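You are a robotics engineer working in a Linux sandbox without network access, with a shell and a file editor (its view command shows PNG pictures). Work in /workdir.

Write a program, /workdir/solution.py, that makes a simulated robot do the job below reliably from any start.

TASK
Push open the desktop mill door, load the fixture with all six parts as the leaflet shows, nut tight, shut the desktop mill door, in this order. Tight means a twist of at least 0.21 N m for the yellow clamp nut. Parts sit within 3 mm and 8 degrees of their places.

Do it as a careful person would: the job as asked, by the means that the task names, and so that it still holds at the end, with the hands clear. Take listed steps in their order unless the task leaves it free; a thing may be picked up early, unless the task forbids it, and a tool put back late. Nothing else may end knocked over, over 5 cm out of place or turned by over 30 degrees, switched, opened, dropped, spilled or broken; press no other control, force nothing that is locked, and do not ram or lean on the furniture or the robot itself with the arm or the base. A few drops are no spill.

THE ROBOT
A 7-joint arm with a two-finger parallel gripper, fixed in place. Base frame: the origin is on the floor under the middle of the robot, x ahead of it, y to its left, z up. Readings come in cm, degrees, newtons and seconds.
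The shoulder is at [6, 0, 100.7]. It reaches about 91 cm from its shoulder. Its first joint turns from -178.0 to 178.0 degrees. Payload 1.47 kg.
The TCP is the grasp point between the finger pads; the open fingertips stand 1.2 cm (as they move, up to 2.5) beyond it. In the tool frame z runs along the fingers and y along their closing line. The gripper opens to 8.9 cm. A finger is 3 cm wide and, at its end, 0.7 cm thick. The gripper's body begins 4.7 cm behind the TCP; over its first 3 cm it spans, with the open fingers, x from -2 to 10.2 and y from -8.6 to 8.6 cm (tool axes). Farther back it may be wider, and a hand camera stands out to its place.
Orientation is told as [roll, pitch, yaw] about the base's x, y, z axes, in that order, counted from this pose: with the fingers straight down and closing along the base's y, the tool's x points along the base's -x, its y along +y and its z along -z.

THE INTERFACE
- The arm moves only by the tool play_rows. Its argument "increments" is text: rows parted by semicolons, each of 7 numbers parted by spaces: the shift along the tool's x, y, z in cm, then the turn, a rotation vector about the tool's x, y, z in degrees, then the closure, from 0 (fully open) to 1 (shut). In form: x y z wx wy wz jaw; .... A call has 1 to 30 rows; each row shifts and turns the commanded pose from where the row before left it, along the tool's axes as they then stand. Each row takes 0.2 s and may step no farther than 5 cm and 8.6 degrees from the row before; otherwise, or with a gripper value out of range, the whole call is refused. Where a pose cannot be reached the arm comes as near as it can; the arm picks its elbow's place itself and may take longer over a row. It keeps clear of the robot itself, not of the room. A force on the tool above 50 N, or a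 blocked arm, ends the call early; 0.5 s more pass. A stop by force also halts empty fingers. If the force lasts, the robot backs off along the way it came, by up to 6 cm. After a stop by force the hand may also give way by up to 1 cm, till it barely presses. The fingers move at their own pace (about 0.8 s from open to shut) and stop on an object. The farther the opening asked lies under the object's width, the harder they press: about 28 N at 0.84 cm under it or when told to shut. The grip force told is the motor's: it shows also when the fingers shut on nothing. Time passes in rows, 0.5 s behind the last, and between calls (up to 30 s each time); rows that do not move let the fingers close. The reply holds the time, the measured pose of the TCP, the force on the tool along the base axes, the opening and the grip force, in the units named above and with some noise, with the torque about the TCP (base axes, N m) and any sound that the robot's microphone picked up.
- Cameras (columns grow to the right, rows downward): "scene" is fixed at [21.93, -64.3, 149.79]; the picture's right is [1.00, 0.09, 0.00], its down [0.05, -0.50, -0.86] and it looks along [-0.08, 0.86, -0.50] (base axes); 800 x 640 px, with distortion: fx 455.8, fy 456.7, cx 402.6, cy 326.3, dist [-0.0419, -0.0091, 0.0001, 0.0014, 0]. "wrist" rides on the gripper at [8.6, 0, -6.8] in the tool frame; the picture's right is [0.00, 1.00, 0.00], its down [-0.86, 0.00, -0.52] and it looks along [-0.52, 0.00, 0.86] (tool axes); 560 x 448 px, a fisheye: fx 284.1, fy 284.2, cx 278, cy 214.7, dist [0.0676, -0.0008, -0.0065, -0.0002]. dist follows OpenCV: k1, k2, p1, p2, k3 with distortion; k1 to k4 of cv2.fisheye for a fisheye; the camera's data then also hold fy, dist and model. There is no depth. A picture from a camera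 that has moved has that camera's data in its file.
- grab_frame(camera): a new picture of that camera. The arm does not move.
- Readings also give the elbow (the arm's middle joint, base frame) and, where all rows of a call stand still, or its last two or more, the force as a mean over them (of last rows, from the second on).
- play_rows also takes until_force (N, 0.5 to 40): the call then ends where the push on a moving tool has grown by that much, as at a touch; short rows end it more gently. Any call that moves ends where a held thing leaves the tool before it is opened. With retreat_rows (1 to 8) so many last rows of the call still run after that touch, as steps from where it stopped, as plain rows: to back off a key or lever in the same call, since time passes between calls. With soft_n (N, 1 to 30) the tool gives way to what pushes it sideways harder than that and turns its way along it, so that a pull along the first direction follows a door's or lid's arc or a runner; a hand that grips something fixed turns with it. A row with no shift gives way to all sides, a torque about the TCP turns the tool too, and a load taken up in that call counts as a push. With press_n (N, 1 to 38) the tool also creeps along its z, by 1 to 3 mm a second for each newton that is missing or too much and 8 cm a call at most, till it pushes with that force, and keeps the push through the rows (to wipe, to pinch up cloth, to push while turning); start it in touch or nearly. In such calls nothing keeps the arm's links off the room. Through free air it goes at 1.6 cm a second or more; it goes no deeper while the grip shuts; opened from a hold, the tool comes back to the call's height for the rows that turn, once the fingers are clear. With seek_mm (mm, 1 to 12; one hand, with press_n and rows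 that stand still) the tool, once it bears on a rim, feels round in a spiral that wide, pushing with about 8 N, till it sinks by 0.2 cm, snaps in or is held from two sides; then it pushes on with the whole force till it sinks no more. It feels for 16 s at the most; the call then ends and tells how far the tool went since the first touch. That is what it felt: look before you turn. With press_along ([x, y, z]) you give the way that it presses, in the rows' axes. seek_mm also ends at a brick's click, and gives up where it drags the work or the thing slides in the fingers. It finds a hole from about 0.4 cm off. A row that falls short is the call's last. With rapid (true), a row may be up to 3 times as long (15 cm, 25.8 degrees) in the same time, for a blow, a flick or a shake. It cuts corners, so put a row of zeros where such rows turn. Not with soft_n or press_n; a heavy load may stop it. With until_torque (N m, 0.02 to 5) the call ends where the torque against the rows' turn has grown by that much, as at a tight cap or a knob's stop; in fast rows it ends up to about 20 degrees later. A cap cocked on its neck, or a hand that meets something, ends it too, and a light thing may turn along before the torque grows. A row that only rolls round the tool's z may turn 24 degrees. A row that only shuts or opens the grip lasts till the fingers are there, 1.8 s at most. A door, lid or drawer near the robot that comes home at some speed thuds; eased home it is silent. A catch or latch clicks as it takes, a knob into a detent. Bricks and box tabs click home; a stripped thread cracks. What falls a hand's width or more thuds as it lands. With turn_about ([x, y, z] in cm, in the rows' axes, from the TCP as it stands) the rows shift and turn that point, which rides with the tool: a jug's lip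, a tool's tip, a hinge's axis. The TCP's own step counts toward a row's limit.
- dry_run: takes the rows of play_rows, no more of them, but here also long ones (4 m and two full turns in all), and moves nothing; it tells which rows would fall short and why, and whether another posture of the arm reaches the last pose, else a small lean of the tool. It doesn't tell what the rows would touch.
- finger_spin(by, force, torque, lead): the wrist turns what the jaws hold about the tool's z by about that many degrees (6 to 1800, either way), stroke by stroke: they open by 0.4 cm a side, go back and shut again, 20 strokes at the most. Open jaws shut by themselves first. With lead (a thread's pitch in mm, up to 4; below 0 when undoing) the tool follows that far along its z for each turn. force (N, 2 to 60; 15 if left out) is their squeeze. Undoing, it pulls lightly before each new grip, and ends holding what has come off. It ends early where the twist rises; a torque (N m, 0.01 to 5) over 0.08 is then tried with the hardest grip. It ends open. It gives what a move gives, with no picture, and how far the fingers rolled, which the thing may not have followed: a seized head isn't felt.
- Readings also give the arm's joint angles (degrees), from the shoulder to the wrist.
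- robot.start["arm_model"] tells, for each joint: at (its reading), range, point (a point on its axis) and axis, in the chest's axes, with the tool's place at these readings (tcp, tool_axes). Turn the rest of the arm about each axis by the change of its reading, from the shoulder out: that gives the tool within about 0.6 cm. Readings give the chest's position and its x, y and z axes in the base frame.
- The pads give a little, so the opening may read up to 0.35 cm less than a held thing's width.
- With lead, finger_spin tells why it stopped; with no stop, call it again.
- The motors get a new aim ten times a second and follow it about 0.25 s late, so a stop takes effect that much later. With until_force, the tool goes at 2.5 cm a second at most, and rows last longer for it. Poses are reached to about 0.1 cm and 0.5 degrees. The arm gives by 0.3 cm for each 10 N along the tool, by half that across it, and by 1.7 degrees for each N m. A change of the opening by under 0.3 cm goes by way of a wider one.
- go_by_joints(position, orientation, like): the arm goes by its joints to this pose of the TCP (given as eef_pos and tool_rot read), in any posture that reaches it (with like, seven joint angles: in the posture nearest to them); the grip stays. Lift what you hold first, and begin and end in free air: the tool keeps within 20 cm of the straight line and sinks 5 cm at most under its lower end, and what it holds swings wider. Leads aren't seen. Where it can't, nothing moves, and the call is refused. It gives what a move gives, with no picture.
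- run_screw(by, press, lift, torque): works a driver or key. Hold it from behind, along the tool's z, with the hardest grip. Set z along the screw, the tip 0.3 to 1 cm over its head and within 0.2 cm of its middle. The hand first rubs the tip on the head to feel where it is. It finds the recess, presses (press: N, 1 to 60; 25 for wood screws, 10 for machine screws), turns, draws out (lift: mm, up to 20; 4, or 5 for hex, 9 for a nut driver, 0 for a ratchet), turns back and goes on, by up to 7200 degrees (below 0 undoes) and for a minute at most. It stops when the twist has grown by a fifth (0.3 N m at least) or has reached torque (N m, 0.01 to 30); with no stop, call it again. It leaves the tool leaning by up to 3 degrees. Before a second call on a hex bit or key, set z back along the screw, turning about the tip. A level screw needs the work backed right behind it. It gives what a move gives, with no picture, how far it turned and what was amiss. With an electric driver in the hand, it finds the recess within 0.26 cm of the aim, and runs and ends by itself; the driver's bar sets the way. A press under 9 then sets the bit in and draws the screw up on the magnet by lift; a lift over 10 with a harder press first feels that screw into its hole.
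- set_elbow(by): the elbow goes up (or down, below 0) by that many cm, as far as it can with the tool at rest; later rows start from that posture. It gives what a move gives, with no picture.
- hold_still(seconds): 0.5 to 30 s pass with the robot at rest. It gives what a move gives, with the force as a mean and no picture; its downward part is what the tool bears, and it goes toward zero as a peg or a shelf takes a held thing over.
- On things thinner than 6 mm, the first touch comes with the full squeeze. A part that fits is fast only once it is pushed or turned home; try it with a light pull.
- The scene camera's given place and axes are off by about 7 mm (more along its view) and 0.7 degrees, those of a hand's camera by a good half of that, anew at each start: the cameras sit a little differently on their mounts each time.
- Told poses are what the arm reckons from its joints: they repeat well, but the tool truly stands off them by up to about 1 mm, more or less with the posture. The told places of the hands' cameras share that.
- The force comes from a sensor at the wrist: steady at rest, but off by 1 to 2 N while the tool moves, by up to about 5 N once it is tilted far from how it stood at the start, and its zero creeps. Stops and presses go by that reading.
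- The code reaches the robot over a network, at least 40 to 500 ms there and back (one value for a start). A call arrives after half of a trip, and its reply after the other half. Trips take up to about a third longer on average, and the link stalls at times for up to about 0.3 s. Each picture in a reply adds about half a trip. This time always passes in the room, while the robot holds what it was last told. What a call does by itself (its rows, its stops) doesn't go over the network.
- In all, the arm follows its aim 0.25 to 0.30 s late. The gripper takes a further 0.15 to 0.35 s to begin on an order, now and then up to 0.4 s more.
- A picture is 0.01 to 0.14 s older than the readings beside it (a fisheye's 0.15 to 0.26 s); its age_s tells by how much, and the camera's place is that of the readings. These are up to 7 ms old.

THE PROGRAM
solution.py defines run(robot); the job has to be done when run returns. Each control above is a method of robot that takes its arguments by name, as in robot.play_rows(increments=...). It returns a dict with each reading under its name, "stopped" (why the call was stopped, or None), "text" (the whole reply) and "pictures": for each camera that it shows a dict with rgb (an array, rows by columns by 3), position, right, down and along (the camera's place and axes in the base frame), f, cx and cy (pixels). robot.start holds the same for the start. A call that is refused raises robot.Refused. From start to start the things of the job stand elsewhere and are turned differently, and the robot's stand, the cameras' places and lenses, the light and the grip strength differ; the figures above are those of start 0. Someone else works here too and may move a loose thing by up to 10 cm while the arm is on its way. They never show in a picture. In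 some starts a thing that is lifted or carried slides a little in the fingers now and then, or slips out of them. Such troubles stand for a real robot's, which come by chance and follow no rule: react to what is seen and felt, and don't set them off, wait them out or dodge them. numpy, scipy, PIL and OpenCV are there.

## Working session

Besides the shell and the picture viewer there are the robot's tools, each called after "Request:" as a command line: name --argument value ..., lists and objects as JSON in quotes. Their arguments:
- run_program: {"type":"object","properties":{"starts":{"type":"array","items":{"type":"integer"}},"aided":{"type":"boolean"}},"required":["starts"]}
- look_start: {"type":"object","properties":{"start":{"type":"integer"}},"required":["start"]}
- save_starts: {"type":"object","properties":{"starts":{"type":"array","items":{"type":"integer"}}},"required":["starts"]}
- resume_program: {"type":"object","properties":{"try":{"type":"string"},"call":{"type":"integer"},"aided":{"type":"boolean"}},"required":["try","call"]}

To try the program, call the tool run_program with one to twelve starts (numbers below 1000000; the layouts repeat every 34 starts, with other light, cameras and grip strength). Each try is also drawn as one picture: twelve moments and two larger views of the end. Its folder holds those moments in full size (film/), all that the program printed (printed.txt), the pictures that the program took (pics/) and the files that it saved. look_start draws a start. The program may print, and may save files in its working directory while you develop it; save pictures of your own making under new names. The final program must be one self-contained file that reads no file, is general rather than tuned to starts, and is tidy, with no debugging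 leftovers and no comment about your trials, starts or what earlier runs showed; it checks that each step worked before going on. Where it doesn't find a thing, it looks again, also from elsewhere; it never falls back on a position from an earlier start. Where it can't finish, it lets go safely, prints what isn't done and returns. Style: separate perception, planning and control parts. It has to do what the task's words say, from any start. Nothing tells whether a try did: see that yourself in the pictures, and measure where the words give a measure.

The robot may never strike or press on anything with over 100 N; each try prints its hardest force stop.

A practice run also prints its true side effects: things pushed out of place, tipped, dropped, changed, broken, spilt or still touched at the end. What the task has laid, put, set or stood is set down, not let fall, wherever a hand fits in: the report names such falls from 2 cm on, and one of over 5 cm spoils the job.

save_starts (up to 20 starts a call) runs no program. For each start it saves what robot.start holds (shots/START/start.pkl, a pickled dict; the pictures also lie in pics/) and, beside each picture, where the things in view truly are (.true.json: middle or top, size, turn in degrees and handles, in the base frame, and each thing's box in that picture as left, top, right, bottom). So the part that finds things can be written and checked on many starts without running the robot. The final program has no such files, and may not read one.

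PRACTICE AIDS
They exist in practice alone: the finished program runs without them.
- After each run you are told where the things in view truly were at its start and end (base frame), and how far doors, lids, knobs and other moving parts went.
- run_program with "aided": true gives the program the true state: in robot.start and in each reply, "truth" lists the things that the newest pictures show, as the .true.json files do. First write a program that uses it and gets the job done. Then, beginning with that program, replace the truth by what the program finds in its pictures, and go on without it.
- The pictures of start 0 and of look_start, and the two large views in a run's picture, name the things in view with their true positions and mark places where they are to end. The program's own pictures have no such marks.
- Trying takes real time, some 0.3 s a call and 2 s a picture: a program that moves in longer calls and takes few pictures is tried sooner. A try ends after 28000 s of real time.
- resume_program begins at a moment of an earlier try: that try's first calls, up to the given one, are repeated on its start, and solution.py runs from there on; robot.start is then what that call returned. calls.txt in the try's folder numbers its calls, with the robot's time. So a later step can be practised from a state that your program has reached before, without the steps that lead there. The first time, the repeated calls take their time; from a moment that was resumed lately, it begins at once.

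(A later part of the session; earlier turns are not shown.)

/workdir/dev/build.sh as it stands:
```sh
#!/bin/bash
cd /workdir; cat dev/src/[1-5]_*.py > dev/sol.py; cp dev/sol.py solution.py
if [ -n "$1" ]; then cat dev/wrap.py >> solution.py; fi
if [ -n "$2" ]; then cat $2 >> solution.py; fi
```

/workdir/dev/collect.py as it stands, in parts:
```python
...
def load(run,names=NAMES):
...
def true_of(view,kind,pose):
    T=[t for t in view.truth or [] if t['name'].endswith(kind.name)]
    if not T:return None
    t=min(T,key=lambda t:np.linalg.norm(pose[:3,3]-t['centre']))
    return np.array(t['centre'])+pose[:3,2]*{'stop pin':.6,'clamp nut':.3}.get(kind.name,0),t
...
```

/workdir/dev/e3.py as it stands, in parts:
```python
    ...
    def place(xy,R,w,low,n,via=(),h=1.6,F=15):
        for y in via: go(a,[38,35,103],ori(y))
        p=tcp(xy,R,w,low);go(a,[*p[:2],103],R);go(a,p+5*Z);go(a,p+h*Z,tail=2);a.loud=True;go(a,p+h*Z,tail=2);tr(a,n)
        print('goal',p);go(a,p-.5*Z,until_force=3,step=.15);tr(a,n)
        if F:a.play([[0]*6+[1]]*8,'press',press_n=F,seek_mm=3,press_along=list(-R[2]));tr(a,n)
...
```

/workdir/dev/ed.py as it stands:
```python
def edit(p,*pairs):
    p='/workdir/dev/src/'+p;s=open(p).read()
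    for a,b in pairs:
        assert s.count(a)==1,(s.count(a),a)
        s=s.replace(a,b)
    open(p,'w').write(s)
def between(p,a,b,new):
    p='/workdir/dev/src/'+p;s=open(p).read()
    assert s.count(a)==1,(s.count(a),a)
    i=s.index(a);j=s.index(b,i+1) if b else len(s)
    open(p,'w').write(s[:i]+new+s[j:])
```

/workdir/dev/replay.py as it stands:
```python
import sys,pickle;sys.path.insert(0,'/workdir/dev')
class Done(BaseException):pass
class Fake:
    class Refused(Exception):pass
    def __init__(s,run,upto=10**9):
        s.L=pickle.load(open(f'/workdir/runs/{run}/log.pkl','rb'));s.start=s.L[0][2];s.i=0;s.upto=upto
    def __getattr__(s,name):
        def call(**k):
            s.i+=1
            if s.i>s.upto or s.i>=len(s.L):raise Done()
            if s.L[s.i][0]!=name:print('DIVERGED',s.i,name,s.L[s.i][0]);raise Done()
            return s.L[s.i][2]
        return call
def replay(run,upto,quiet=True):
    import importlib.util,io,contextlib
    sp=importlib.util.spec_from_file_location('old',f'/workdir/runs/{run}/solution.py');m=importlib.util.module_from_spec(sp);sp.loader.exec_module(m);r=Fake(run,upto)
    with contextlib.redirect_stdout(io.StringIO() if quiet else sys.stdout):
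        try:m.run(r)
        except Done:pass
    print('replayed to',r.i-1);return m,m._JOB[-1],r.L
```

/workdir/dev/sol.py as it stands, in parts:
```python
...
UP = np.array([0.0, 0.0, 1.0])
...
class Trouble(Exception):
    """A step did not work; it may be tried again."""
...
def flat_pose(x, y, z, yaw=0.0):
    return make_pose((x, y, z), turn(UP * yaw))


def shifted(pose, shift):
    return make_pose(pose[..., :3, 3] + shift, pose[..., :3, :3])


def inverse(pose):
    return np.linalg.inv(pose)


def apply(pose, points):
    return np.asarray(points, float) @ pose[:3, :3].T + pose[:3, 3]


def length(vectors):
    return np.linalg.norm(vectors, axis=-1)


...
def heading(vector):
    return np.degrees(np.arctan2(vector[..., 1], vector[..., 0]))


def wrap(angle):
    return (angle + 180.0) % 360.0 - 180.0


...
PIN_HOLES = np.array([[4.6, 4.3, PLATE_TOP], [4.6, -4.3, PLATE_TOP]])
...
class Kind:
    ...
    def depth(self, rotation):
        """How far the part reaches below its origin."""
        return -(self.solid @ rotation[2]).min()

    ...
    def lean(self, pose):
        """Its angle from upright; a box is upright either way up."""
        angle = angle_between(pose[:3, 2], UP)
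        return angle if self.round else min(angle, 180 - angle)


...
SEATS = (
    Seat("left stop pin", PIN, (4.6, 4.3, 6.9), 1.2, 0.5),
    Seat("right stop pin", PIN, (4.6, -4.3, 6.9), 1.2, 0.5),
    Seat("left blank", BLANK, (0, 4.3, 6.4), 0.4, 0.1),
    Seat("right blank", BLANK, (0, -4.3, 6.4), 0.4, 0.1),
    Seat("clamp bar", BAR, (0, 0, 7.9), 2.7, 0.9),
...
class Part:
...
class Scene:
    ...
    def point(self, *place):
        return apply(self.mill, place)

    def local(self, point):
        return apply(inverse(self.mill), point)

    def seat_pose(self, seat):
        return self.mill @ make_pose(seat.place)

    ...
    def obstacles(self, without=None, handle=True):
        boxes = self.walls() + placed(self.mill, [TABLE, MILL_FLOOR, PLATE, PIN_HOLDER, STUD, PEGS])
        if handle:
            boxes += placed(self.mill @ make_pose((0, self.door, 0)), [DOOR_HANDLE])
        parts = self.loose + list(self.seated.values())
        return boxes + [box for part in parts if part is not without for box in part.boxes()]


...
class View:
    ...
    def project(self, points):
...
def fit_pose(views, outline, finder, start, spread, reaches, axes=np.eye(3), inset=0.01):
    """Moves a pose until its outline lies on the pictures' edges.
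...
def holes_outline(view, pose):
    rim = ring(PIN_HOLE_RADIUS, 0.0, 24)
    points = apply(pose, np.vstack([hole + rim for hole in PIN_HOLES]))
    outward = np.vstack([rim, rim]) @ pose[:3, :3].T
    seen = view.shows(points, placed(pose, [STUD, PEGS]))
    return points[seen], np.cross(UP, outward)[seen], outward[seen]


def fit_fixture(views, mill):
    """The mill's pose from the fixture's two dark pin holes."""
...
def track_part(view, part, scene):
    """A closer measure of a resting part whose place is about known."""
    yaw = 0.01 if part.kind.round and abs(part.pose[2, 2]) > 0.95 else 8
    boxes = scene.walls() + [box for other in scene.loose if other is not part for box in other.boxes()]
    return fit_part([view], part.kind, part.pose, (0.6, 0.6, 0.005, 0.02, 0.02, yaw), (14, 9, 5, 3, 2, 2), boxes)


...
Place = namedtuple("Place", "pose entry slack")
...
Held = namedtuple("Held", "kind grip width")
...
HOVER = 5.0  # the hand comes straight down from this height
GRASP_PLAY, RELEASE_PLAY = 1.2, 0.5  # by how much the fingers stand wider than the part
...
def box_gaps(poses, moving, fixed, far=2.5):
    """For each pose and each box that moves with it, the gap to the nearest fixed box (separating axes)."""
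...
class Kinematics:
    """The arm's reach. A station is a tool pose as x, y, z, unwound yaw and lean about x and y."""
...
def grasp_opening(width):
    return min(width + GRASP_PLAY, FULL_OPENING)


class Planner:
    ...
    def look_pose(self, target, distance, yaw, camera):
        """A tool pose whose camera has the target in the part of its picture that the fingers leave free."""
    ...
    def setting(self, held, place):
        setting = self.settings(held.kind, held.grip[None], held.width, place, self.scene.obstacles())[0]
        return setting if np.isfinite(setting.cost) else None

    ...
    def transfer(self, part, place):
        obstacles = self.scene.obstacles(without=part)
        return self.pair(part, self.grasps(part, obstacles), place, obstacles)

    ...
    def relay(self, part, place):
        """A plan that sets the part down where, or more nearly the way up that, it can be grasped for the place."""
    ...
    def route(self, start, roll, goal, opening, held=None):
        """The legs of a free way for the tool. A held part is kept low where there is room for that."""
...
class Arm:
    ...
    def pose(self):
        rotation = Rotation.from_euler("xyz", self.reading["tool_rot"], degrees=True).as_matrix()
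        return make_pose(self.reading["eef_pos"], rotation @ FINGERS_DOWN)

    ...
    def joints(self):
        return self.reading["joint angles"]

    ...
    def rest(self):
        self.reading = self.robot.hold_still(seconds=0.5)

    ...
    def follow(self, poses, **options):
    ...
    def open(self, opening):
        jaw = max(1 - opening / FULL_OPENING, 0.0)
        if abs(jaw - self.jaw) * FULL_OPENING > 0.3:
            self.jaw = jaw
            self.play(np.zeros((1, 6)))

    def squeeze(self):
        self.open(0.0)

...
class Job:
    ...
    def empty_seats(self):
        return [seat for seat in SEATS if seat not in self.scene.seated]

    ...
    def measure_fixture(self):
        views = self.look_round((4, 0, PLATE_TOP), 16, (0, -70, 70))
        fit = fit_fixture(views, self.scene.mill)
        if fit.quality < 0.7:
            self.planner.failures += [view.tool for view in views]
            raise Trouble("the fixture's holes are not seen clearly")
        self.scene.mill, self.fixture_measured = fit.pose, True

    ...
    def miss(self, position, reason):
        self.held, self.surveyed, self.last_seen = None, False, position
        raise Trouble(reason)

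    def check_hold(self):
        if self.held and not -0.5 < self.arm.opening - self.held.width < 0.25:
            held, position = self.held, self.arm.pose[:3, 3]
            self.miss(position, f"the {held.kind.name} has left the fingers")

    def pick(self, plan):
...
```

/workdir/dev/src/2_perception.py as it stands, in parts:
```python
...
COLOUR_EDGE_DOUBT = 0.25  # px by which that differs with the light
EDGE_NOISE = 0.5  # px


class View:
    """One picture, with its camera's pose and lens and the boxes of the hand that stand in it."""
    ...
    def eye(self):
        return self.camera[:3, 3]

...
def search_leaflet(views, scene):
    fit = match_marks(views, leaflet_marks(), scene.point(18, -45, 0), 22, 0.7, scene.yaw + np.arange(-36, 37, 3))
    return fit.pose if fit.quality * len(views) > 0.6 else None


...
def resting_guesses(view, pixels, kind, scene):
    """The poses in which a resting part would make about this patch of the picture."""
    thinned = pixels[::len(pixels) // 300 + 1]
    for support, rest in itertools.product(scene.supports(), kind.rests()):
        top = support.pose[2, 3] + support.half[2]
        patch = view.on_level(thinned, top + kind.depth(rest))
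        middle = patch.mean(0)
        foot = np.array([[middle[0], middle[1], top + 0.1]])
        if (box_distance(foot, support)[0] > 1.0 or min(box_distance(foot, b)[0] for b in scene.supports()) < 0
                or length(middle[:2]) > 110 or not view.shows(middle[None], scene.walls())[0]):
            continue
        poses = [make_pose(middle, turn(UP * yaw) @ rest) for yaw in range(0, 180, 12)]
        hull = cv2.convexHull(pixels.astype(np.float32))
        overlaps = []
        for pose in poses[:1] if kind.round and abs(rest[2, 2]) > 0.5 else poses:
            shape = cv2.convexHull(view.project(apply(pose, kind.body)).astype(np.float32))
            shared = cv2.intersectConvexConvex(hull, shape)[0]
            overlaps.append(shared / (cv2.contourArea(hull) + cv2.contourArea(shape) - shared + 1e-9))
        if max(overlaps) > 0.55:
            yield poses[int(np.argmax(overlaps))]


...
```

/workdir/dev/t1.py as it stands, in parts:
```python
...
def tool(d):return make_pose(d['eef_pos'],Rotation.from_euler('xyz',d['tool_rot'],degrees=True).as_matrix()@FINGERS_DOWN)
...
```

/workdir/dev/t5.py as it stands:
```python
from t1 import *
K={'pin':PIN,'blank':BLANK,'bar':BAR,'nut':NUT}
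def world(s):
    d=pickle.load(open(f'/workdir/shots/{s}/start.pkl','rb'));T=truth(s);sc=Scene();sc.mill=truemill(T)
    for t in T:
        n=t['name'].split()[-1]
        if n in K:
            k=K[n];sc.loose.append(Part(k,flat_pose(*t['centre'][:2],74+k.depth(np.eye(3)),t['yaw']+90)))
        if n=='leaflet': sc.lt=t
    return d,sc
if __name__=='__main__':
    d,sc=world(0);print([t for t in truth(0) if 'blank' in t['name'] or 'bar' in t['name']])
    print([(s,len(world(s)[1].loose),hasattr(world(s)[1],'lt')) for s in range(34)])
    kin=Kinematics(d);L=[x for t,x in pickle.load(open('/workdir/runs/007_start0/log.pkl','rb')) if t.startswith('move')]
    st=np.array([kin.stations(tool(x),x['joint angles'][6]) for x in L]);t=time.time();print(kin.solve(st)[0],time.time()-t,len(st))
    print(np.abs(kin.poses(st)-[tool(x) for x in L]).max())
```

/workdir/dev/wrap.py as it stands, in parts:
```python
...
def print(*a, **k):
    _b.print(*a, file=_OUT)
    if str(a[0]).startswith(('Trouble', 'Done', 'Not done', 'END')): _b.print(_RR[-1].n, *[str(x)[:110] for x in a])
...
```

```bash
cd /workdir/dev; export OMP_NUM_THREADS=1 OPENBLAS_NUM_THREADS=1; cat > t15.py <<'E'
import sys,pickle,glob,re,numpy as np
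from t1 import *
for d in sorted(sum((glob.glob(f'/workdir/runs/{p}*') for p in sys.argv[1:]),[])):
    L=pickle.load(open(d+'/log.pkl','rb'))
    for i,(n,k,r) in enumerate(L):
        if 'seek_mm' in k:
            a,b=tool(L[i-1][2]),tool(r);print(d.split('/')[-1][4:],i,'o',r['opening'],'moved',(inverse(a)@b)[:3,3],'t %.0f'%(r['time_s']-L[i-1][2]['time_s']),'F',r['force'],(r['stopped'] or '')[17:75],'| next',L[i+1][2]['opening'])
E
python t15.py 013 014
```

```text
start11 73 o 1.41 moved [ 0.12 -0.13  1.14] t 8 F [0.4, 0.5, 0.2]  it sank and bears again, or is held from two sides; the c | next 1.87
start11 100 o 1.36 moved [0.81 0.08 0.9 ] t 13 F [-0.4, -0.6, 0.6]  it sank and bears again, or is held from two sides; the c | next 1.87
start12 97 o 1.4 moved [-0.04 -0.17  1.04] t 10 F [-1.5, 0.1, 0.4]  it sank and bears again, or is held from two sides; the c | next 1.88
start13 72 o 1.4 moved [ 0.03 -0.11  1.07] t 3 F [-0.3, 0.3, 0.6]  it sank and bears again, or is held from two sides; the c | next 1.89
start13 95 o 1.4 moved [ 0.33 -0.07  1.13] t 8 F [-0.2, 0.4, -0.3]  it sank and bears again, or is held from two sides; the c | next 1.89
start15 72 o 1.36 moved [ 0.02 -0.07  1.11] t 3 F [-0.4, -0.2, 1.6]  it sank and bears again, or is held from two sides; the c | next 1.88
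start20 73 o 1.39 moved [ 0.09 -0.05  1.1 ] t 3 F [0.1, -0.3, 0.5]  it sank and bears again, or is held from two sides; the c | next 1.83
start20 94 o 1.39 moved [ 0.23 -0.16  1.2 ] t 4 F [-0.2, 0.1, 0.1]  it sank and bears again, or is held from two sides; the c | next 1.88
start4 99 o 1.4 moved [-0.04 -0.16  1.03] t 10 F [0.1, 0.3, 0.6]  it sank and bears again, or is held from two sides; the c | next 1.88
start5 192 o 3.07 moved [-0.2  -0.1   0.96] t 18 F [-1.4, -2.7, 8.2]  | next 3.71
start7 90 o 1.4 moved [ 0.28 -0.09  1.03] t 9 F [-0.1, 0.1, -0.3]  it sank and bears again, or is held from two sides; the c | next 1.88
start9 94 o 1.4 moved [ 0.06 -0.08  1.1 ] t 3 F [-0.4, 0.2, 1.0]  it sank and bears again, or is held from two sides; the c | next 1.84
start48 66 o 1.36 moved [ 0.02 -0.06  1.1 ] t 3 F [-0.2, 0.2, 0.6]  it sank and bears again, or is held from two sides; the c | next 1.89
start48 188 o 3.15 moved [ 0.01 -0.07  0.93] t 10 F [-0.2, -1.2, 0.3]  it sank and bears again, or is held from two sides; the c | next 3.76
start50 64 o 1.4 moved [ 0.02 -0.07  1.08] t 4 F [-0.5, 0.8, 1.0]  it sank and bears again, or is held from two sides; the c | next 1.89
start51 68 o 1.39 moved [ 0.01 -0.06  1.09] t 3 F [0.1, 0.2, 0.7]  it sank and bears again, or is held from two sides; the c | next 1.87
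start51 133 o 4.39 moved [ 0.13 -0.11  0.32] t 8 F [2.1, -1.2, -1.6]  it sank and bears again, or is held from two sides; the c | next 4.85
start52 103 o 1.36 moved [ 0.27 -0.06  1.13] t 3 F [0.1, 0.8, 0.5]  it sank and bears again, or is held from two sides; the c | next 1.88
start52 153 o 4.4 moved [ 0.13 -0.09  0.2 ] t 18 F [4.8, 2.5, -1.2]  | next 4.88
start53 100 o 1.4 moved [ 0.03 -0.1   1.13] t 4 F [-0.6, -0.3, -0.1]  it sank and bears again, or is held from two sides; the c | next 1.84
start57 176 o 8.39 moved [ 0.51 -0.07  2.7 ] t 4 F [-0.7, 0.1, -0.2]  it sank and bears again, or is held from two sides; the c | next 8.89
start59 77 o 1.36 moved [ 0.21 -0.06  1.08] t 3 F [-0.5, 0.0, 0.8]  it sank and bears again, or is held from two sides; the c | next 1.88
start60 68 o 1.41 moved [ 0.03 -0.07  1.08] t 3 F [-0.3, -0.2, 1.1]  it sank and bears again, or is held from two sides; the c | next 1.86
start61 71 o 1.4 moved [ 0.24 -0.13  1.22] t 5 F [0.0, -0.3, 1.2]  it sank and bears again, or is held from two sides; the c | next 1.88
start61 99 o 1.36 moved [0.7  0.06 1.17] t 8 F [1.5, 0.1, 0.6]  it sank and bears again, or is held from two sides; the c | next 1.88
```

```bash
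cd /workdir/dev; export OMP_NUM_THREADS=1 OPENBLAS_NUM_THREADS=1; cat > t16.py <<'E'
from collect import *
import sol as S,glob,time
from sol import *
from t1 import truemill,truth,tool
np.set_printoptions(precision=2,suppress=True,linewidth=200)
E=[]
for d in sorted(sum((glob.glob(f'/workdir/runs/{p}*') for p in sys.argv[1:]),[])):
    r=d.split('/')[-1];s=int(r.split('start')[1])
    with contextlib.redirect_stdout(io.StringIO()):D=load(r,('fit_fixture','fit_seated'))
    views,mill=D[0][2];f=fit_fixture(views,mill)
    v=[a[0] for n,i,a in D if n=='fit_seated' and a[0]][-1][-1]
    T=v.truth;pins=[t['centre'] for t in T if t['name'].endswith('pin')];nut=[t['centre'] for t in T if t['name'].endswith('nut')]
    e=np.mean([apply(inverse(f.pose),p)[:2] for p in pins+nut],0)-(9.2/3,0)
    one=[(inverse(f.pose)@fit_fixture([x],mill).pose)@(4.6,0,0,1)-(4.6,0,0,1) for x in views]
    print(r,'q%.2f'%f.quality,'true-est',e,'single',[o[:2] for o in one],[round(heading(-(inverse(f.pose)@x.tool)[:3,0])) for x in views],[round(length(x.eye-apply(f.pose,(4,0,6)))) for x in views]);E.append(e)
print(np.mean(E,0),np.std(E,0))
E
python t16.py 013 014
```

```text
013_start10 q0.98 true-est [-0.03  0.02] single [array([-0.01, -0.  ]), array([0.01, 0.  ])] [0, -90] [16, 16]
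013_start11 q0.84 true-est [-0.01  0.04] single [array([-0.06, -0.03]), array([0.06, 0.04])] [1, -104] [16, 16]
013_start12 q1.00 true-est [-0.03  0.04] single [array([ 0.01, -0.01]), array([-0.01,  0.01])] [-15, -105] [16, 16]
013_start13 q0.96 true-est [ 0.08 -0.08] single [array([-0.01, -0.03]), array([0.01, 0.04])] [-15, -105] [16, 16]
013_start15 q0.97 true-est [0.01 0.01] single [array([-0.01, -0.03]), array([-0.01, -0.  ]), array([0.02, 0.03])] [0, -15, 121] [16, 16, 16]
013_start2 q1.00 true-est [-0.    0.03] single [array([-0.01, -0.01]), array([0.01, 0.02])] [-1, -105] [16, 16]
013_start20 q0.82 true-est [ 0.04 -0.04] single [array([-0.04,  0.05]), array([-0.03,  0.01]), array([ 0.07, -0.04])] [-30, -30, 120] [16, 16, 16]
013_start4 q1.00 true-est [0.   0.01] single [array([-0.03, -0.  ]), array([0.  , 0.01]), array([ 0.02, -0.  ])] [0, -30, 120] [16, 16, 16]
013_start5 q1.00 true-est [ 0.02 -0.02] single [array([0.01, 0.  ]), array([-0.01, -0.01])] [1, -104] [16, 16]
013_start6 q1.00 true-est [-0.02  0.02] single [array([-0.,  0.]), array([ 0., -0.])] [-1, -120] [16, 16]
013_start7 q0.97 true-est [ 0.02 -0.03] single [array([-0.02,  0.  ]), array([0.03, 0.  ])] [-15, -105] [16, 16]
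013_start9 q1.00 true-est [ 0.02 -0.01] single [array([-0., -0.]), array([0.01, 0.  ])] [1, -104] [16, 16]
014_start48 q1.00 true-est [ 0.06 -0.  ] single [array([-0.03, -0.01]), array([0.03, 0.02])] [1, -105] [16, 16]
014_start50 q0.81 true-est [ 0.12 -0.  ] single [array([-0.06, -0.  ]), array([0.06, 0.01])] [0, -104] [16, 16]
014_start51 q0.95 true-est [0.01 0.02] single [array([-0.02, -0.02]), array([0.02, 0.02])] [0, -104] [16, 16]
014_start52 q0.92 true-est [0.02 0.  ] single [array([-0.02,  0.01]), array([-0.03,  0.02]), array([ 0.08, -0.04])] [0, -30, 120] [16, 16, 16]
014_start53 q1.00 true-est [ 0.03 -0.15] single [array([ 0., -0.]), array([-0.01,  0.  ])] [0, -105] [16, 16]
014_start55 q1.00 true-est [0.03 0.04] single [array([ 0.03, -0.02]), array([-0.02,  0.01])] [-16, -74] [16, 16]
014_start56 q1.00 true-est [0.03 0.03] single [array([ 0., -0.]), array([-0.,  0.])] [-16, -74] [16, 16]
014_start57 q0.96 true-est [0.02 0.01] single [array([-0.03, -0.02]), array([0.02, 0.03])] [-16, -105] [16, 16]
014_start58 q1.00 true-est [-0.05  0.01] single [array([-0.,  0.]), array([ 0., -0.])] [0, -120] [16, 16]
014_start59 q1.00 true-est [ 0.04 -0.02] single [array([0.01, 0.01]), array([-0.01, -0.01]), array([0.  , 0.01])] [0, -15, 120] [16, 16, 16]
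014_start60 q1.00 true-est [0.05 0.02] single [array([-0.01, -0.  ]), array([0.01, 0.  ])] [0, -104] [16, 16]
014_start61 q0.78 true-est [0.03 0.04] single [array([-0.04,  0.02]), array([0.02, 0.05])] [-15, -120] [16, 16]
[ 0.02 -0.  ] [0.04 0.04]
```

```bash
cd /workdir/dev; export OMP_NUM_THREADS=1 OPENBLAS_NUM_THREADS=1; cat > t17.py <<'E'
from t5 import *
seed=int(sys.argv[1]);rng=np.random.default_rng(seed);N=int(sys.argv[2]);bad=0;mode=sys.argv[3] if len(sys.argv)>3 else 'move'
W={}
for n in range(N):
    s=int(rng.integers(34));d,sc=world(s)
    if s not in W:W[s]=search_leaflet([View(p) for p in d['pictures'].values()],sc)
    sc.leaflet=W[s] if W[s] is not None else sc.mill@flat_pose(19,-44,0,-8)
    if len(sc.loose)<6:continue
    sc.door=31;kin=Kinematics(d);pl=Planner(kin,sc);k=int(rng.integers(6))
    for seat in SEATS[:k]:
        sc.loose.remove([p for p in sc.loose if p.kind is seat.kind][0]);sc.seated[seat]=Part(seat.kind,sc.seat_pose(seat))
    seat=SEATS[k];part=[p for p in sc.loose if p.kind is seat.kind][0];obs=[b for b in sc.obstacles(without=part) if b.half[0]<100]
    while True:
        a=rng.uniform(0,7);r=rng.uniform(4,10);P=shifted(part.pose,r*np.array([np.cos(a),np.sin(a),0]))@flat_pose(0,0,0,rng.uniform(-30,30))
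        if mode=='drop':
            x,y=rng.uniform(-21,-5),rng.uniform(-30,6);z=3.5 if x>-11.8 and y>-17 else 0
            P=sc.mill@flat_pose(x,y,z+part.kind.depth(np.eye(3))+.003,rng.uniform(0,360))
        x,y,_=sc.local(P[:3,3])
        if box_gaps(P[None],part.kind.boxes,obs).min()>(.2 if mode=='move' else .002) and x>-21 and y>-58:break
    part.pose=P;place=Place(sc.seat_pose(seat),seat.entry,seat.slack);tag=f'{s} {seat.name} at {x:.1f} {y:.1f} yaw {wrap(heading(P[:3,0])-sc.yaw):.0f} reach {length((P[:3,3]-kin.shoulder)[:2]):.0f}'
    try:
        cur=pl.look_pose(sc.point(2,-40,0),34,-45,np.array([8.6,0,-6.8]))
        for hop in range(4):
            Pn=pl.transfer(part,place) or pl.relay(part,place)
            if not Pn:raise Trouble('NO PLAN')
            held=Held(seat.kind,inverse(Pn.grasp)@part.pose,Pn.width);g=shifted(Pn.grasp,5*UP);st='to'
            pl.route(cur,0,g,grasp_opening(Pn.width));sc.loose.remove(part);S=pl.setting(held,Pn.place);cur=shifted(S.pose,5*UP);tag+=' carry'
            pl.route(g,0,cur,Pn.width,held)
            if Pn.place is place:break
            part=Part(seat.kind,Pn.place.pose);sc.loose.append(part);tag+=f' relay{seat.kind.lean(part.pose):.0f}'
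        else:raise Trouble('LOOP')
        if 'relay9' in tag:print('odd',tag)
    except Trouble as e:bad+=1;print(tag,e,flush=True)
print('bad',bad,'of',N)
E
(timeout 560 python t17.py 1 350 > o1.txt & timeout 560 python t17.py 2 300 drop > o2.txt; wait); cat o1.txt; echo; cat o2.txt
```

```text
22 clamp nut at 21.2 -21.5 yaw -5 reach 84 NO PLAN
3 right stop pin at -10.7 -19.6 yaw 64 reach 36 NO PLAN
bad 2 of 350

0 left stop pin at -5.8 -19.6 yaw -40 reach 42 NO PLAN
32 clamp bar at -5.9 -12.8 yaw 122 reach 47 NO PLAN
0 right stop pin at -6.2 -15.3 yaw 103 reach 45 NO PLAN
bad 3 of 300
```

```bash
cd /workdir/dev; export OMP_NUM_THREADS=1 OPENBLAS_NUM_THREADS=1; cat > p.py <<'E'
from ed import *
edit('2_perception.py',
("or length(middle[:2]) > 110 or not view.shows","or length(middle - view.eye) > PART_SIGHT or not view.shows"),
("EDGE_NOISE = 0.5  # px\n","EDGE_NOISE = 0.5  # px\nPART_SIGHT = 55.0  # from farther off, a part can't be told from other coloured things\n"))
edit('5_job.py',
("""        fit = fit_fixture(views, self.scene.mill)
        if fit.quality < 0.7:
""","""        clear = [view for view in views if fit_fixture([view], self.scene.mill).quality > 0.65]
        fit = fit_fixture(clear, self.scene.mill)
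        if fit.quality < 0.45:
"""),
("""            held, position = self.held, self.arm.pose[:3, 3]
            self.miss(position, f"the {held.kind.name} has left the fingers")
""","""            self.arm.open(self.arm.opening + RELEASE_PLAY)
            self.miss(self.arm.pose[:3, 3], f"the {self.held.kind.name} has left the fingers")
"""))
E
python p.py; cat > drop.py <<'E'
# ---------------- practice only: drops parts on purpose, to try the recovery
_line_up = Job.line_up; _dropped = set(); _rng = []
def _lu(self, place):
    if not _rng: _rng.append(np.random.default_rng(int(self.arm.robot.start['pictures']['wrist']['rgb'].sum())))
    rng, seat = _rng[0], self.empty_seats()[0]
    if seat not in _dropped:
        _dropped.add(seat); s = self.planner.setting(self.held, place)
        if s and rng.random() < 0.6:
            arm = self.arm
            poses = [p for l in self.planner.route(arm.pose, arm.joints[6], shifted(s.pose, (s.rise + HOVER) * UP), arm.opening, self.held) for p in l.poses]
            n = int(rng.uniform(0.3, 1.0) * len(poses)) + 1
            arm.follow(poses[:n]); print('Trouble DROP', seat.name, self.scene.local(arm.pose[:3, 3]).round(1))
            arm.open(arm.opening + 0.6); arm.rest(); arm.squeeze(); self.check_hold()
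    return _line_up(self, place)
Job.line_up = _lu
MOST_TROUBLES = 12
E
./build.sh w dev/drop.py; python -c "import sys;sys.path.insert(0,'..');import solution"; cat > t8.py <<'E'
from collect import *
from sol import *
for r in ('014_start61','013_start11','013_start20','014_start50'):
    views,mill=load(r,('fit_fixture',))[0][2];print([round(fit_fixture([v],mill).quality,2) for v in views])
print(fit_fixture([],mill).quality)
E
python t8.py
```

```text
[np.float64(0.83), np.float64(0.71)]
[np.float64(1.0), np.float64(1.0)]
[np.float64(1.0), np.float64(1.0), np.float64(1.0)]
[np.float64(0.98), np.float64(0.98)]
0.0
```

```bash
cd /workdir/dev; export OMP_NUM_THREADS=1 OPENBLAS_NUM_THREADS=1; cat > t8.py <<'E'
from collect import *
from sol import *
o=[]
for r in ('014_start61','014_start50'):
    views,mill=load(r,('fit_fixture',))[0][2];row=[]
    for v in views:
        f=fit_fixture([v],mill);k=10
        im=cv2.resize(v.rgb[:,:,::-1].copy(),None,fx=k,fy=k,interpolation=cv2.INTER_CUBIC)
        for p in (v.project(holes_outline(v,f.pose)[0])+.5)*k-.5:cv2.circle(im,tuple(np.round(p*16).astype(int)),24,(0,255,0),-1,cv2.LINE_AA,4)
        for h in PIN_HOLES:
            c=(v.project(apply(f.pose,h))*k).astype(int);row.append(im[c[1]-170:c[1]+170,c[0]-170:c[0]+170])
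    o.append(np.hstack(row))
cv2.imwrite('a.png',np.vstack(o))
E
python t8.py
```

```text
(no output)
```

View /workdir/dev/a.png

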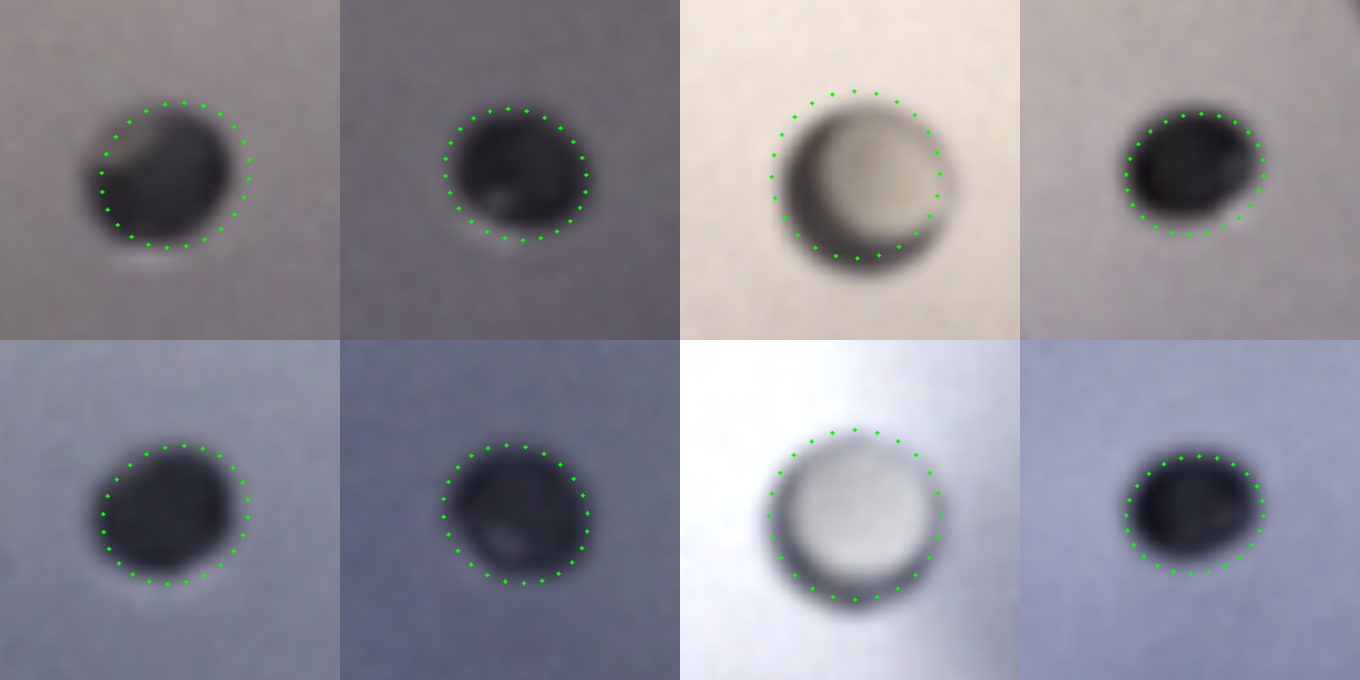

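```bash
cd /workdir/dev; export OMP_NUM_THREADS=1 OPENBLAS_NUM_THREADS=1; cat > t16.py <<'E'
from collect import *
import sol as S,glob,time
from sol import *
np.set_printoptions(precision=2,suppress=True,linewidth=200)
E=[]
for d in sorted(sum((glob.glob(f'/workdir/runs/{p}*') for p in sys.argv[1:]),[])):
    r=d.split('/')[-1]
    with contextlib.redirect_stdout(io.StringIO()):D=load(r,('fit_fixture','track_part'))
    views,mill=D[0][2];z=[]
    for v in views:
        f=fit_fixture([v],mill);z.append(fit_pose([v],holes_outline,dark_edges,f.pose,(.5,.5,1,1e-3,1e-3,2),(3,2,2)).pose[2,3]-74)
    e=[]
    for n,i,a in D:
        if n=='track_part':
            f=track_part(*a);t=true_of(a[0],a[1].kind,f.pose)
            if f.quality>.6:e.append((f.pose[:3,3]-t[0])@a[0].tool[:3,:2])
    e=np.mean(e,0);print(r,np.array(z),e);E.append((np.mean(z),*e))
E=np.array(E);print(E.mean(0),E.std(0),np.corrcoef(E.T),np.polyfit(E[:,0],E[:,1],1))
E
python t16.py 012 013 014
```

```text
012_start0 [-0.04 -0.  ] [ 0.02 -0.01]
012_start1 [-0.12 -0.08] [ 0.01 -0.03]
012_start20 [-0.15 -0.19] [0.1  0.01]
012_start8 [-0.07 -0.06] [-0.    0.03]
013_start10 [0.   0.03] [-0.01 -0.02]
013_start11 [-0.14 -0.1 ] [ 0.09 -0.06]
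013_start12 [-0.07 -0.01] [ 0.   -0.02]
013_start13 [-0.06 -0.03] [0.08 0.01]
013_start15 [-0.05 -0.05 -0.05] [ 0.   -0.02]
013_start2 [-0.05 -0.01] [-0.01 -0.04]
013_start20 [-0.17 -0.16 -0.17] [ 0.1  -0.01]
013_start4 [-0.04 -0.05 -0.06] [ 0.02 -0.  ]
013_start5 [-0.04 -0.  ] [0.01 0.01]
013_start6 [-0.06 -0.07] [-0.02 -0.01]
013_start7 [-0.08 -0.04] [0.08 0.02]
013_start9 [-0.11 -0.05] [ 0.   -0.02]
014_start48 [-0.13 -0.08] [ 0.05 -0.01]
014_start50 [-0.19 -0.15] [ 0.05 -0.03]
014_start51 [-0.11 -0.06] [ 0.05 -0.02]
014_start52 [-0.08 -0.08 -0.07] [0.07 0.  ]
014_start53 [0.04 0.03] [0.   0.02]
014_start55 [-0.1 -0.1] [-0.03 -0.02]
014_start56 [-0.04 -0.06] [ 0.01 -0.04]
014_start57 [-0.06 -0.03] [ 0.04 -0.03]
014_start58 [-0.01 -0.02] [-0.01 -0.02]
014_start59 [-0.06 -0.04 -0.05] [ 0.01 -0.01]
014_start60 [-0.08 -0.08] [ 0.04 -0.01]
014_start61 [-0.27 -0.29] [ 0.14 -0.02]
[-0.07  0.03 -0.01] [0.06 0.04 0.02] [[ 1.   -0.71  0.15]
 [-0.71  1.    0.07]
 [ 0.15  0.07  1.  ]] [-0.47 -0.  ]
```

Request:
run_program --starts '[62,63,64,65,66,67,71,76]' --aided true

```text
start 62: the program ran to its end; ended at 819 s after 341 calls; force stops 0; side effects: none; picture: runs/015_start62/film.png
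truly, at the start (base frame, cm): desktop mill door middle [20.3, 55.0, 91.0], slid to 0.0 (shut 0.0, open 31.0); red stop pin middle [45.2, 40.7, 75.6], turned 167.0 degrees; red stop pin middle [25.3, 28.8, 75.6], turned 109.0 degrees; brass blank middle [50.6, 30.4, 74.9], turned 32.0 degrees; brass blank middle [57.8, 22.4, 74.9], turned -29.0 degrees; blue clamp bar middle [41.0, 44.6, 74.6], turned -111.0 degrees; yellow clamp nut middle [41.4, 29.3, 74.9], turned 99.0 degrees; stop pin holder middle [32.2, 28.6, 74.8], turned -45.0 degrees
truly, at the end (base frame, cm): desktop mill door middle [20.3, 55.0, 91.0], slid to -0.0 (shut 0.0, open 31.0); brass blank middle [19.1, 60.5, 80.4], turned 135.0 degrees; brass blank middle [25.1, 54.4, 80.4], turned 136.0 degrees; stop pin holder middle [32.2, 28.6, 74.8], turned -45.0 degrees
truly, parts that move: desktop mill door slides from 0 (shut) to 310 (open) mm: 0 at the start, 0 to 310 on the way, -0 at the end
64 Trouble DROP left stop pin [-5.2 -0.2 14.6]
68 Trouble: the stop pin has left the fingers
168 Trouble DROP right blank [-7.1 -5.9 12.3]
172 Trouble: the brass blank has left the fingers
232 Trouble DROP clamp bar [-20.  -13.4  10. ]
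236 Trouble: the clamp bar has left the fingers
280 Trouble DROP clamp nut [-6.  -2.7 14.8]
284 Trouble: the clamp nut has left the fingers
341 Done: the fixture is loaded, the nut is tight and the door is shut.
341 END calls 341 real 479s cpu 22s

start 63: the program ran to its end; ended at 1197 s after 531 calls; force stops 0; side effects: desk blank0 on the floor; picture: runs/015_start63/film.png
truly, at the start (base frame, cm): desktop mill door middle [48.2, 39.5, 91.0], slid to 0.0 (shut 0.0, open 31.0); red stop pin middle [39.1, 4.0, 75.6], turned -100.0 degrees; red stop pin middle [33.5, 15.9, 75.6], turned -34.0 degrees; brass blank middle [58.5, 15.3, 74.9], turned 119.0 degrees; brass blank middle [46.3, 12.9, 74.9], turned -170.0 degrees; blue clamp bar middle [46.2, -10.9, 74.6], turned 24.0 degrees; yellow clamp nut middle [56.5, 5.4, 74.9], turned -59.0 degrees; stop pin holder middle [38.0, 12.5, 74.8], turned -90.0 degrees
truly, at the end (base frame, cm): desktop mill door middle [48.2, 70.5, 91.0], slid to 31.0 (shut 0.0, open 31.0); red stop pin middle [55.8, 35.7, 80.3], turned -85.0 degrees; red stop pin middle [55.8, 44.3, 80.3], turned -27.0 degrees; brass blank middle [37.6, 49.5, 0.9], turned -172.0 degrees; brass blank middle [51.2, 44.4, 80.4], turned 90.0 degrees; blue clamp bar middle [46.2, -10.9, 74.6], turned 24.0 degrees; yellow clamp nut middle [56.5, 5.4, 74.9], turned -59.0 degrees; stop pin holder middle [38.0, 12.5, 74.8], turned -90.0 degrees; leaflet middle [81.9, -4.7, 87.3], turned -81.0 degrees
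truly, parts that move: desktop mill door slides from 0 (shut) to 310 (open) mm: 0 at the start, 0 to 310 on the way, 310 at the end
83 Trouble DROP right stop pin [ 2.4 -4.9 13.3]
87 Trouble: the stop pin has left the fingers
134 Trouble DROP left blank [-20.1 -27.   15. ]
138 Trouble: the brass blank has left the fingers
183 Trouble: the brass blank is not where it was
204 Trouble DROP right blank [-13.5  -7.4  11.3]
208 Trouble: the brass blank has left the fingers
242 Trouble: no brass blank is found that can be grasped
277 Trouble: no brass blank is found that can be grasped
315 Trouble: no brass blank is found that can be grasped
349 Trouble: no brass blank is found that can be grasped
384 Trouble: no brass blank is found that can be grasped
422 Trouble: no brass blank is found that can be grasped
457 Trouble: no brass blank is found that can be grasped
492 Trouble: no brass blank is found that can be grasped
528 Trouble: no brass blank is found that can be grasped
531 Not done: right blank in its place, clamp bar in its place, clamp nut in its place, nut tight, door shut after
531 END calls 531 real 634s cpu 63s

start 64: the program ran to its end; ended at 1466 s after 718 calls; force stops 0; side effects: desk nut on the floor; picture: runs/015_start64/film.png
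truly, at the start (base frame, cm): desktop mill door middle [48.2, 39.5, 91.0], slid to 0.0 (shut 0.0, open 31.0); red stop pin middle [49.7, 10.5, 75.6], turned -26.0 degrees; red stop pin middle [41.0, 2.4, 75.6], turned 103.0 degrees; brass blank middle [53.0, 18.2, 74.9], turned -9.0 degrees; brass blank middle [59.5, 6.9, 74.9], turned 91.0 degrees; blue clamp bar middle [36.3, 2.3, 74.6], turned -96.0 degrees; yellow clamp nut middle [34.2, 28.6, 74.9], turned 111.0 degrees
truly, at the end (base frame, cm): desktop mill door middle [48.2, 70.5, 91.0], slid to 31.0 (shut 0.0, open 31.0); red stop pin middle [55.8, 44.3, 80.3], turned -18.0 degrees; red stop pin middle [55.8, 35.7, 80.3], turned -13.0 degrees; brass blank middle [51.2, 35.8, 80.4], turned -90.0 degrees; brass blank middle [51.2, 44.2, 80.4], turned -90.0 degrees; blue clamp bar middle [51.2, 40.1, 81.9], turned -90.0 degrees; stop pin holder middle [39.7, 12.4, 74.8], turned -88.0 degrees; leaflet middle [74.2, 0.4, 87.3], turned -90.0 degrees
truly, parts that move: desktop mill door slides from 0 (shut) to 310 (open) mm: 0 at the start, 0 to 310 on the way, 310 at the end
58 Trouble DROP left stop pin [-7.  -1.1 14.7]
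62 Trouble: the stop pin has left the fingers
107 Trouble DROP right stop pin [-20.   -8.9  10.1]
111 Trouble: the stop pin has left the fingers
164 Trouble DROP left blank [-18.1 -27.9  10. ]
168 Trouble: the brass blank has left the fingers
268 Trouble DROP clamp nut [-1.9 -1.2 15.9]
272 Trouble: the clamp nut has left the fingers
313 Trouble: no clamp nut is found that can be grasped
351 Trouble: no clamp nut is found that can be grasped
388 Trouble: no clamp nut is found that can be grasped
423 Trouble: no clamp nut is found that can be grasped
478 Trouble: the part could not be lifted
536 Trouble: the part could not be lifted
588 Trouble: the brass blank is not where it was
647 Trouble: the part could not be lifted
713 Trouble: no clamp nut is found that can be grasped
718 Not done: clamp nut in its place, nut tight, door shut after loading
718 END calls 718 real 783s cpu 94s

start 65: the program ran to its end; ended at 263 s after 111 calls; force stops 0; side effects: none; picture: runs/015_start65/film.png
truly, at the start (base frame, cm): desktop mill door middle [20.3, 55.0, 91.0], slid to 0.0 (shut 0.0, open 31.0); red stop pin middle [55.1, 21.2, 75.6], turned 6.0 degrees; red stop pin middle [35.1, 40.5, 75.6], turned -94.0 degrees; brass blank middle [46.7, 21.7, 74.9], turned 142.0 degrees; brass blank middle [45.2, 42.0, 74.9], turned 35.0 degrees; blue clamp bar middle [51.6, 31.2, 74.6], turned -145.0 degrees; yellow clamp nut middle [55.1, 40.0, 74.9], turned -89.0 degrees; stop pin holder middle [32.2, 28.6, 74.8], turned -45.0 degrees
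truly, at the end (base frame, cm): desktop mill door middle [-1.6, 76.9, 91.0], slid to 31.0 (shut 0.0, open 31.0); red stop pin middle [35.1, 40.5, 75.6], turned -94.0 degrees; brass blank middle [46.7, 21.7, 74.9], turned 142.0 degrees; brass blank middle [45.2, 42.0, 74.9], turned 35.0 degrees; blue clamp bar middle [51.6, 31.2, 74.6], turned -145.0 degrees; yellow clamp nut middle [55.1, 40.0, 74.9], turned -89.0 degrees; stop pin holder middle [32.2, 28.6, 74.8], turned -45.0 degrees; leaflet middle [67.9, 46.9, 87.3], turned -46.0 degrees
truly, parts that move: desktop mill door slides from 0 (shut) to 310 (open) mm: 0 at the start, 0 to 310 on the way, 310 at the end
77 Trouble: stopped on the way: stopped in row 3: the force on the tool changed by as much as was asked; the comm
79 Trouble: stopped on the way: stopped in row 2: the force on the tool changed by as much as was asked; the comm
81 Trouble: stopped on the way: stopped in row 2: the force on the tool changed by as much as was asked; the comm
83 Trouble: stopped on the way: stopped in row 2: the force on the tool changed by as much as was asked; the comm
85 Trouble: stopped on the way: stopped in row 2: the force on the tool changed by as much as was asked; the comm
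88 Trouble: stopped on the way: stopped in row 3: the force on the tool changed by as much as was asked; the comm
90 Trouble: stopped on the way: stopped in row 2: the force on the tool changed by as much as was asked; the comm
92 Trouble: stopped on the way: stopped in row 2: the force on the tool changed by as much as was asked; the comm
94 Trouble: stopped on the way: stopped in row 2: the force on the tool changed by as much as was asked; the comm
96 Trouble: stopped on the way: stopped in row 2: the force on the tool changed by as much as was asked; the comm
98 Trouble: stopped on the way: stopped in row 2: the force on the tool changed by as much as was asked; the comm
101 Trouble: stopped on the way: stopped in row 2: the force on the tool changed by as much as was asked; the comm
104 Trouble: stopped on the way: stopped in row 3: the force on the tool changed by as much as was asked; the comm
111 Not done: right stop pin in its place, left blank in its place, right blank in its place, clamp bar in its pla
111 END calls 111 real 148s cpu 19s

start 66: the program ran to its end; ended at 630 s after 313 calls; force stops 0; side effects: none; picture: runs/015_start66/film.png
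truly, at the start (base frame, cm): desktop mill door middle [38.2, 49.5, 91.0], slid to 0.0 (shut 0.0, open 31.0); red stop pin middle [43.3, 27.3, 75.6], turned -95.0 degrees; red stop pin middle [23.0, 6.8, 75.6], turned -123.0 degrees; brass blank middle [34.2, 21.9, 74.9], turned -176.0 degrees; brass blank middle [43.7, 13.7, 74.9], turned -95.0 degrees; blue clamp bar middle [49.1, 26.4, 74.6], turned -91.0 degrees; yellow clamp nut middle [37.2, 29.9, 74.9], turned 41.0 degrees
truly, at the end (base frame, cm): desktop mill door middle [38.2, 80.5, 91.0], slid to 31.0 (shut 0.0, open 31.0); red stop pin middle [45.8, 54.3, 80.3], turned -97.0 degrees; brass blank middle [41.2, 54.3, 80.4], turned 90.0 degrees; blue clamp bar middle [41.2, 50.0, 81.9], turned 89.0 degrees; yellow clamp nut middle [37.2, 29.9, 74.9], turned 41.0 degrees; stop pin holder middle [28.0, 22.5, 74.8], turned -90.0 degrees; leaflet middle [67.0, 4.1, 87.3], turned -99.0 degrees
truly, parts that move: desktop mill door slides from 0 (shut) to 310 (open) mm: 0 at the start, 0 to 310 on the way, 310 at the end
60 Trouble DROP left stop pin [-9.1 -2.  15. ]
64 Trouble: the stop pin has left the fingers
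113 Trouble DROP right stop pin [-18.8 -24.3   9.7]
117 Trouble: the stop pin has left the fingers
250 Trouble DROP clamp bar [-20.  -27.   13.6]
254 Trouble: the clamp bar has left the fingers
290 Trouble: stopped on the way: stopped in row 5: the force on the tool changed by as much as was asked; the comm
292 Trouble: stopped on the way: stopped in row 3: the force on the tool changed by as much as was asked; the comm
294 Trouble: stopped on the way: stopped in row 3: the force on the tool changed by as much as was asked; the comm
296 Trouble: stopped on the way: stopped in row 3: the force on the tool changed by as much as was asked; the comm
298 Trouble: stopped on the way: stopped in row 3: the force on the tool changed by as much as was asked; the comm
300 Trouble: stopped on the way: stopped in row 3: the force on the tool changed by as much as was asked; the comm
302 Trouble: stopped on the way: stopped in row 3: the force on the tool changed by as much as was asked; the comm
304 Trouble: stopped on the way: stopped in row 3: the force on the tool changed by as much as was asked; the comm
306 Trouble: stopped on the way: stopped in row 3: the force on the tool changed by as much as was asked; the comm
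308 Trouble: stopped on the way: stopped in row 3: the force on the tool changed by as much as was asked; the comm
313 Not done: clamp nut in its place, nut tight, door shut after loading
313 END calls 313 real 375s cpu 30s

start 67: the program ran to its end; ended at 1933 s after 868 calls; force stops 0; side effects: desk blank0 on the floor; picture: runs/015_start67/film.png
truly, at the start (base frame, cm): desktop mill door middle [38.2, 44.5, 91.0], slid to 0.0 (shut 0.0, open 31.0); red stop pin middle [37.5, 16.9, 75.6], turned 67.0 degrees; red stop pin middle [23.7, 22.0, 75.6], turned 174.0 degrees; brass blank middle [49.5, 6.4, 74.9], turned 112.0 degrees; brass blank middle [42.4, 22.7, 74.9], turned 173.0 degrees; blue clamp bar middle [50.5, 19.1, 74.6], turned 86.0 degrees; yellow clamp nut middle [23.5, 6.6, 74.9], turned -65.0 degrees; stop pin holder middle [28.0, 17.5, 74.8], turned -90.0 degrees
truly, at the end (base frame, cm): desktop mill door middle [38.2, 75.5, 91.0], slid to 31.0 (shut 0.0, open 31.0); red stop pin middle [45.8, 49.3, 80.3], turned 139.0 degrees; red stop pin middle [45.8, 40.7, 80.3], turned -79.0 degrees; brass blank middle [7.2, 39.0, 0.9], turned 14.0 degrees; brass blank middle [41.2, 49.3, 80.4], turned 89.0 degrees; blue clamp bar middle [50.5, 19.1, 74.6], turned 86.0 degrees; yellow clamp nut middle [23.5, 6.6, 74.9], turned -65.0 degrees; stop pin holder middle [28.0, 17.5, 74.8], turned -90.0 degrees; leaflet middle [66.3, 1.9, 87.3], turned -88.0 degrees
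truly, parts that move: desktop mill door slides from 0 (shut) to 310 (open) mm: 0 at the start, 0 to 310 on the way, 310 at the end
55 Trouble DROP left stop pin [-20.1 -10.4  14.3]
59 Trouble: the stop pin has left the fingers
113 Trouble DROP right stop pin [ -2.  -48.    7.8]
117 Trouble: the stop pin has left the fingers
185 Trouble: the right stop pin did not go in
218 Trouble DROP left blank [-16.4  -6.7  11.7]
222 Trouble: the brass blank has left the fingers
266 Trouble: the brass blank is not where it was
397 Trouble: no place to set the stop pin down
452 Trouble: the left stop pin did not go in
456 Trouble: the stop pin is not where it was
536 Trouble: the left stop pin did not go in
591 Trouble: no brass blank is found that can be grasped
631 Trouble: no brass blank is found that can be grasped
770 Trouble: the stop pin is not where it was
861 Trouble: no brass blank is found that can be grasped
868 Not done: right blank in its place, clamp bar in its place, clamp nut in its place, nut tight, door shut after
868 END calls 868 real 1069s cpu 108s

start 71: the program ran to its end; ended at 661 s after 369 calls; force stops 0; side effects: none; picture: runs/015_start71/film.png
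truly, at the start (base frame, cm): desktop mill door middle [44.5, -38.2, 91.0], slid to 0.0 (shut 0.0, open 31.0); red stop pin middle [0.9, -32.4, 75.6], turned -172.0 degrees; red stop pin middle [24.5, -25.8, 75.6], turned -117.0 degrees; brass blank middle [14.0, -37.5, 74.9], turned 24.0 degrees; brass blank middle [6.5, -26.2, 74.9], turned -23.0 degrees; blue clamp bar middle [4.0, -41.6, 74.6], turned -178.0 degrees; yellow clamp nut middle [-2.6, -28.2, 74.9], turned -83.0 degrees; stop pin holder middle [17.5, -28.0, 74.8], turned 180.0 degrees
truly, at the end (base frame, cm): 
truly, parts that move: desktop mill door slides from 0 (shut) to 310 (open) mm: 0 at the start, 0 to 310 on the way, 310 at the end
55 Trouble DROP left stop pin [ 0.7  2.4 14. ]
59 Trouble: the stop pin has left the fingers
149 Trouble: the right stop pin did not go in
153 Trouble: the stop pin is not where it was
223 Trouble DROP left blank [-20.  -15.9  11.9]
227 Trouble: the brass blank has left the fingers
331 Trouble: row 1 steps farther than a row can; nothing moved
333 Trouble: row 1 steps farther than a row can; nothing moved
335 Trouble: row 1 steps farther than a row can; nothing moved
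337 Trouble: row 1 steps farther than a row can; nothing moved
339 Trouble: row 1 steps farther than a row can; nothing moved
341 Trouble: row 1 steps farther than a row can; nothing moved
343 Trouble: row 1 steps farther than a row can; nothing moved
345 Trouble: row 1 steps farther than a row can; nothing moved
347 Trouble: row 1 steps farther than a row can; nothing moved
360 Not done: right blank in its place, clamp bar in its place, clamp nut in its place, nut tight, door shut after
360 END calls 360 real 406s cpu 27s

start 76: the program ran to its end; ended at 1290 s after 515 calls; force stops 0; side effects: none; picture: runs/015_start76/film.png
truly, at the start (base frame, cm): desktop mill door middle [53.2, 44.5, 91.0], slid to 0.0 (shut 0.0, open 31.0); red stop pin middle [46.3, -1.6, 75.6], turned 58.0 degrees; red stop pin middle [48.9, 14.3, 75.6], turned -133.0 degrees; brass blank middle [57.9, 9.4, 74.9], turned 25.0 degrees; brass blank middle [38.9, 37.3, 74.9], turned 34.0 degrees; blue clamp bar middle [53.0, 22.9, 74.6], turned 27.0 degrees; yellow clamp nut middle [40.0, 1.5, 74.9], turned -37.0 degrees; stop pin holder middle [43.0, 17.5, 74.8], turned -90.0 degrees
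truly, at the end (base frame, cm): desktop mill door middle [53.2, 44.5, 91.0], slid to -0.0 (shut 0.0, open 31.0); red stop pin middle [60.8, 49.3, 80.3], turned 101.0 degrees; brass blank middle [56.2, 40.7, 80.4], turned -90.0 degrees; brass blank middle [56.2, 49.4, 80.4], turned 90.0 degrees; blue clamp bar middle [56.2, 45.0, 81.9], turned -90.0 degrees; yellow clamp nut middle [56.2, 45.0, 83.4], turned 54.0 degrees; stop pin holder middle [43.0, 17.5, 74.8], turned -90.0 degrees
truly, parts that move: desktop mill door slides from 0 (shut) to 310 (open) mm: 0 at the start, 0 to 310 on the way, -0 at the end
54 Trouble DROP left stop pin [-2.3  0.8 14.1]
58 Trouble: the stop pin has left the fingers
133 Trouble: the stop pin has left the fingers
163 Trouble DROP right stop pin [ -3.9 -50.1   7.9]
167 Trouble: the stop pin has left the fingers
206 Trouble: the right stop pin did not go in
239 Trouble DROP left blank [-13.5 -29.3   9.3]
243 Trouble: the brass blank has left the fingers
335 Trouble DROP clamp bar [-5.2 -2.  13.5]
339 Trouble: the clamp bar has left the fingers
386 Trouble DROP clamp nut [-4.5 -0.9 15.7]
390 Trouble: the clamp nut has left the fingers
417 Trouble: the clamp nut is not seen in its place
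515 Done: the fixture is loaded, the nut is tight and the door is shut.
515 END calls 515 real 690s cpu 38s
```

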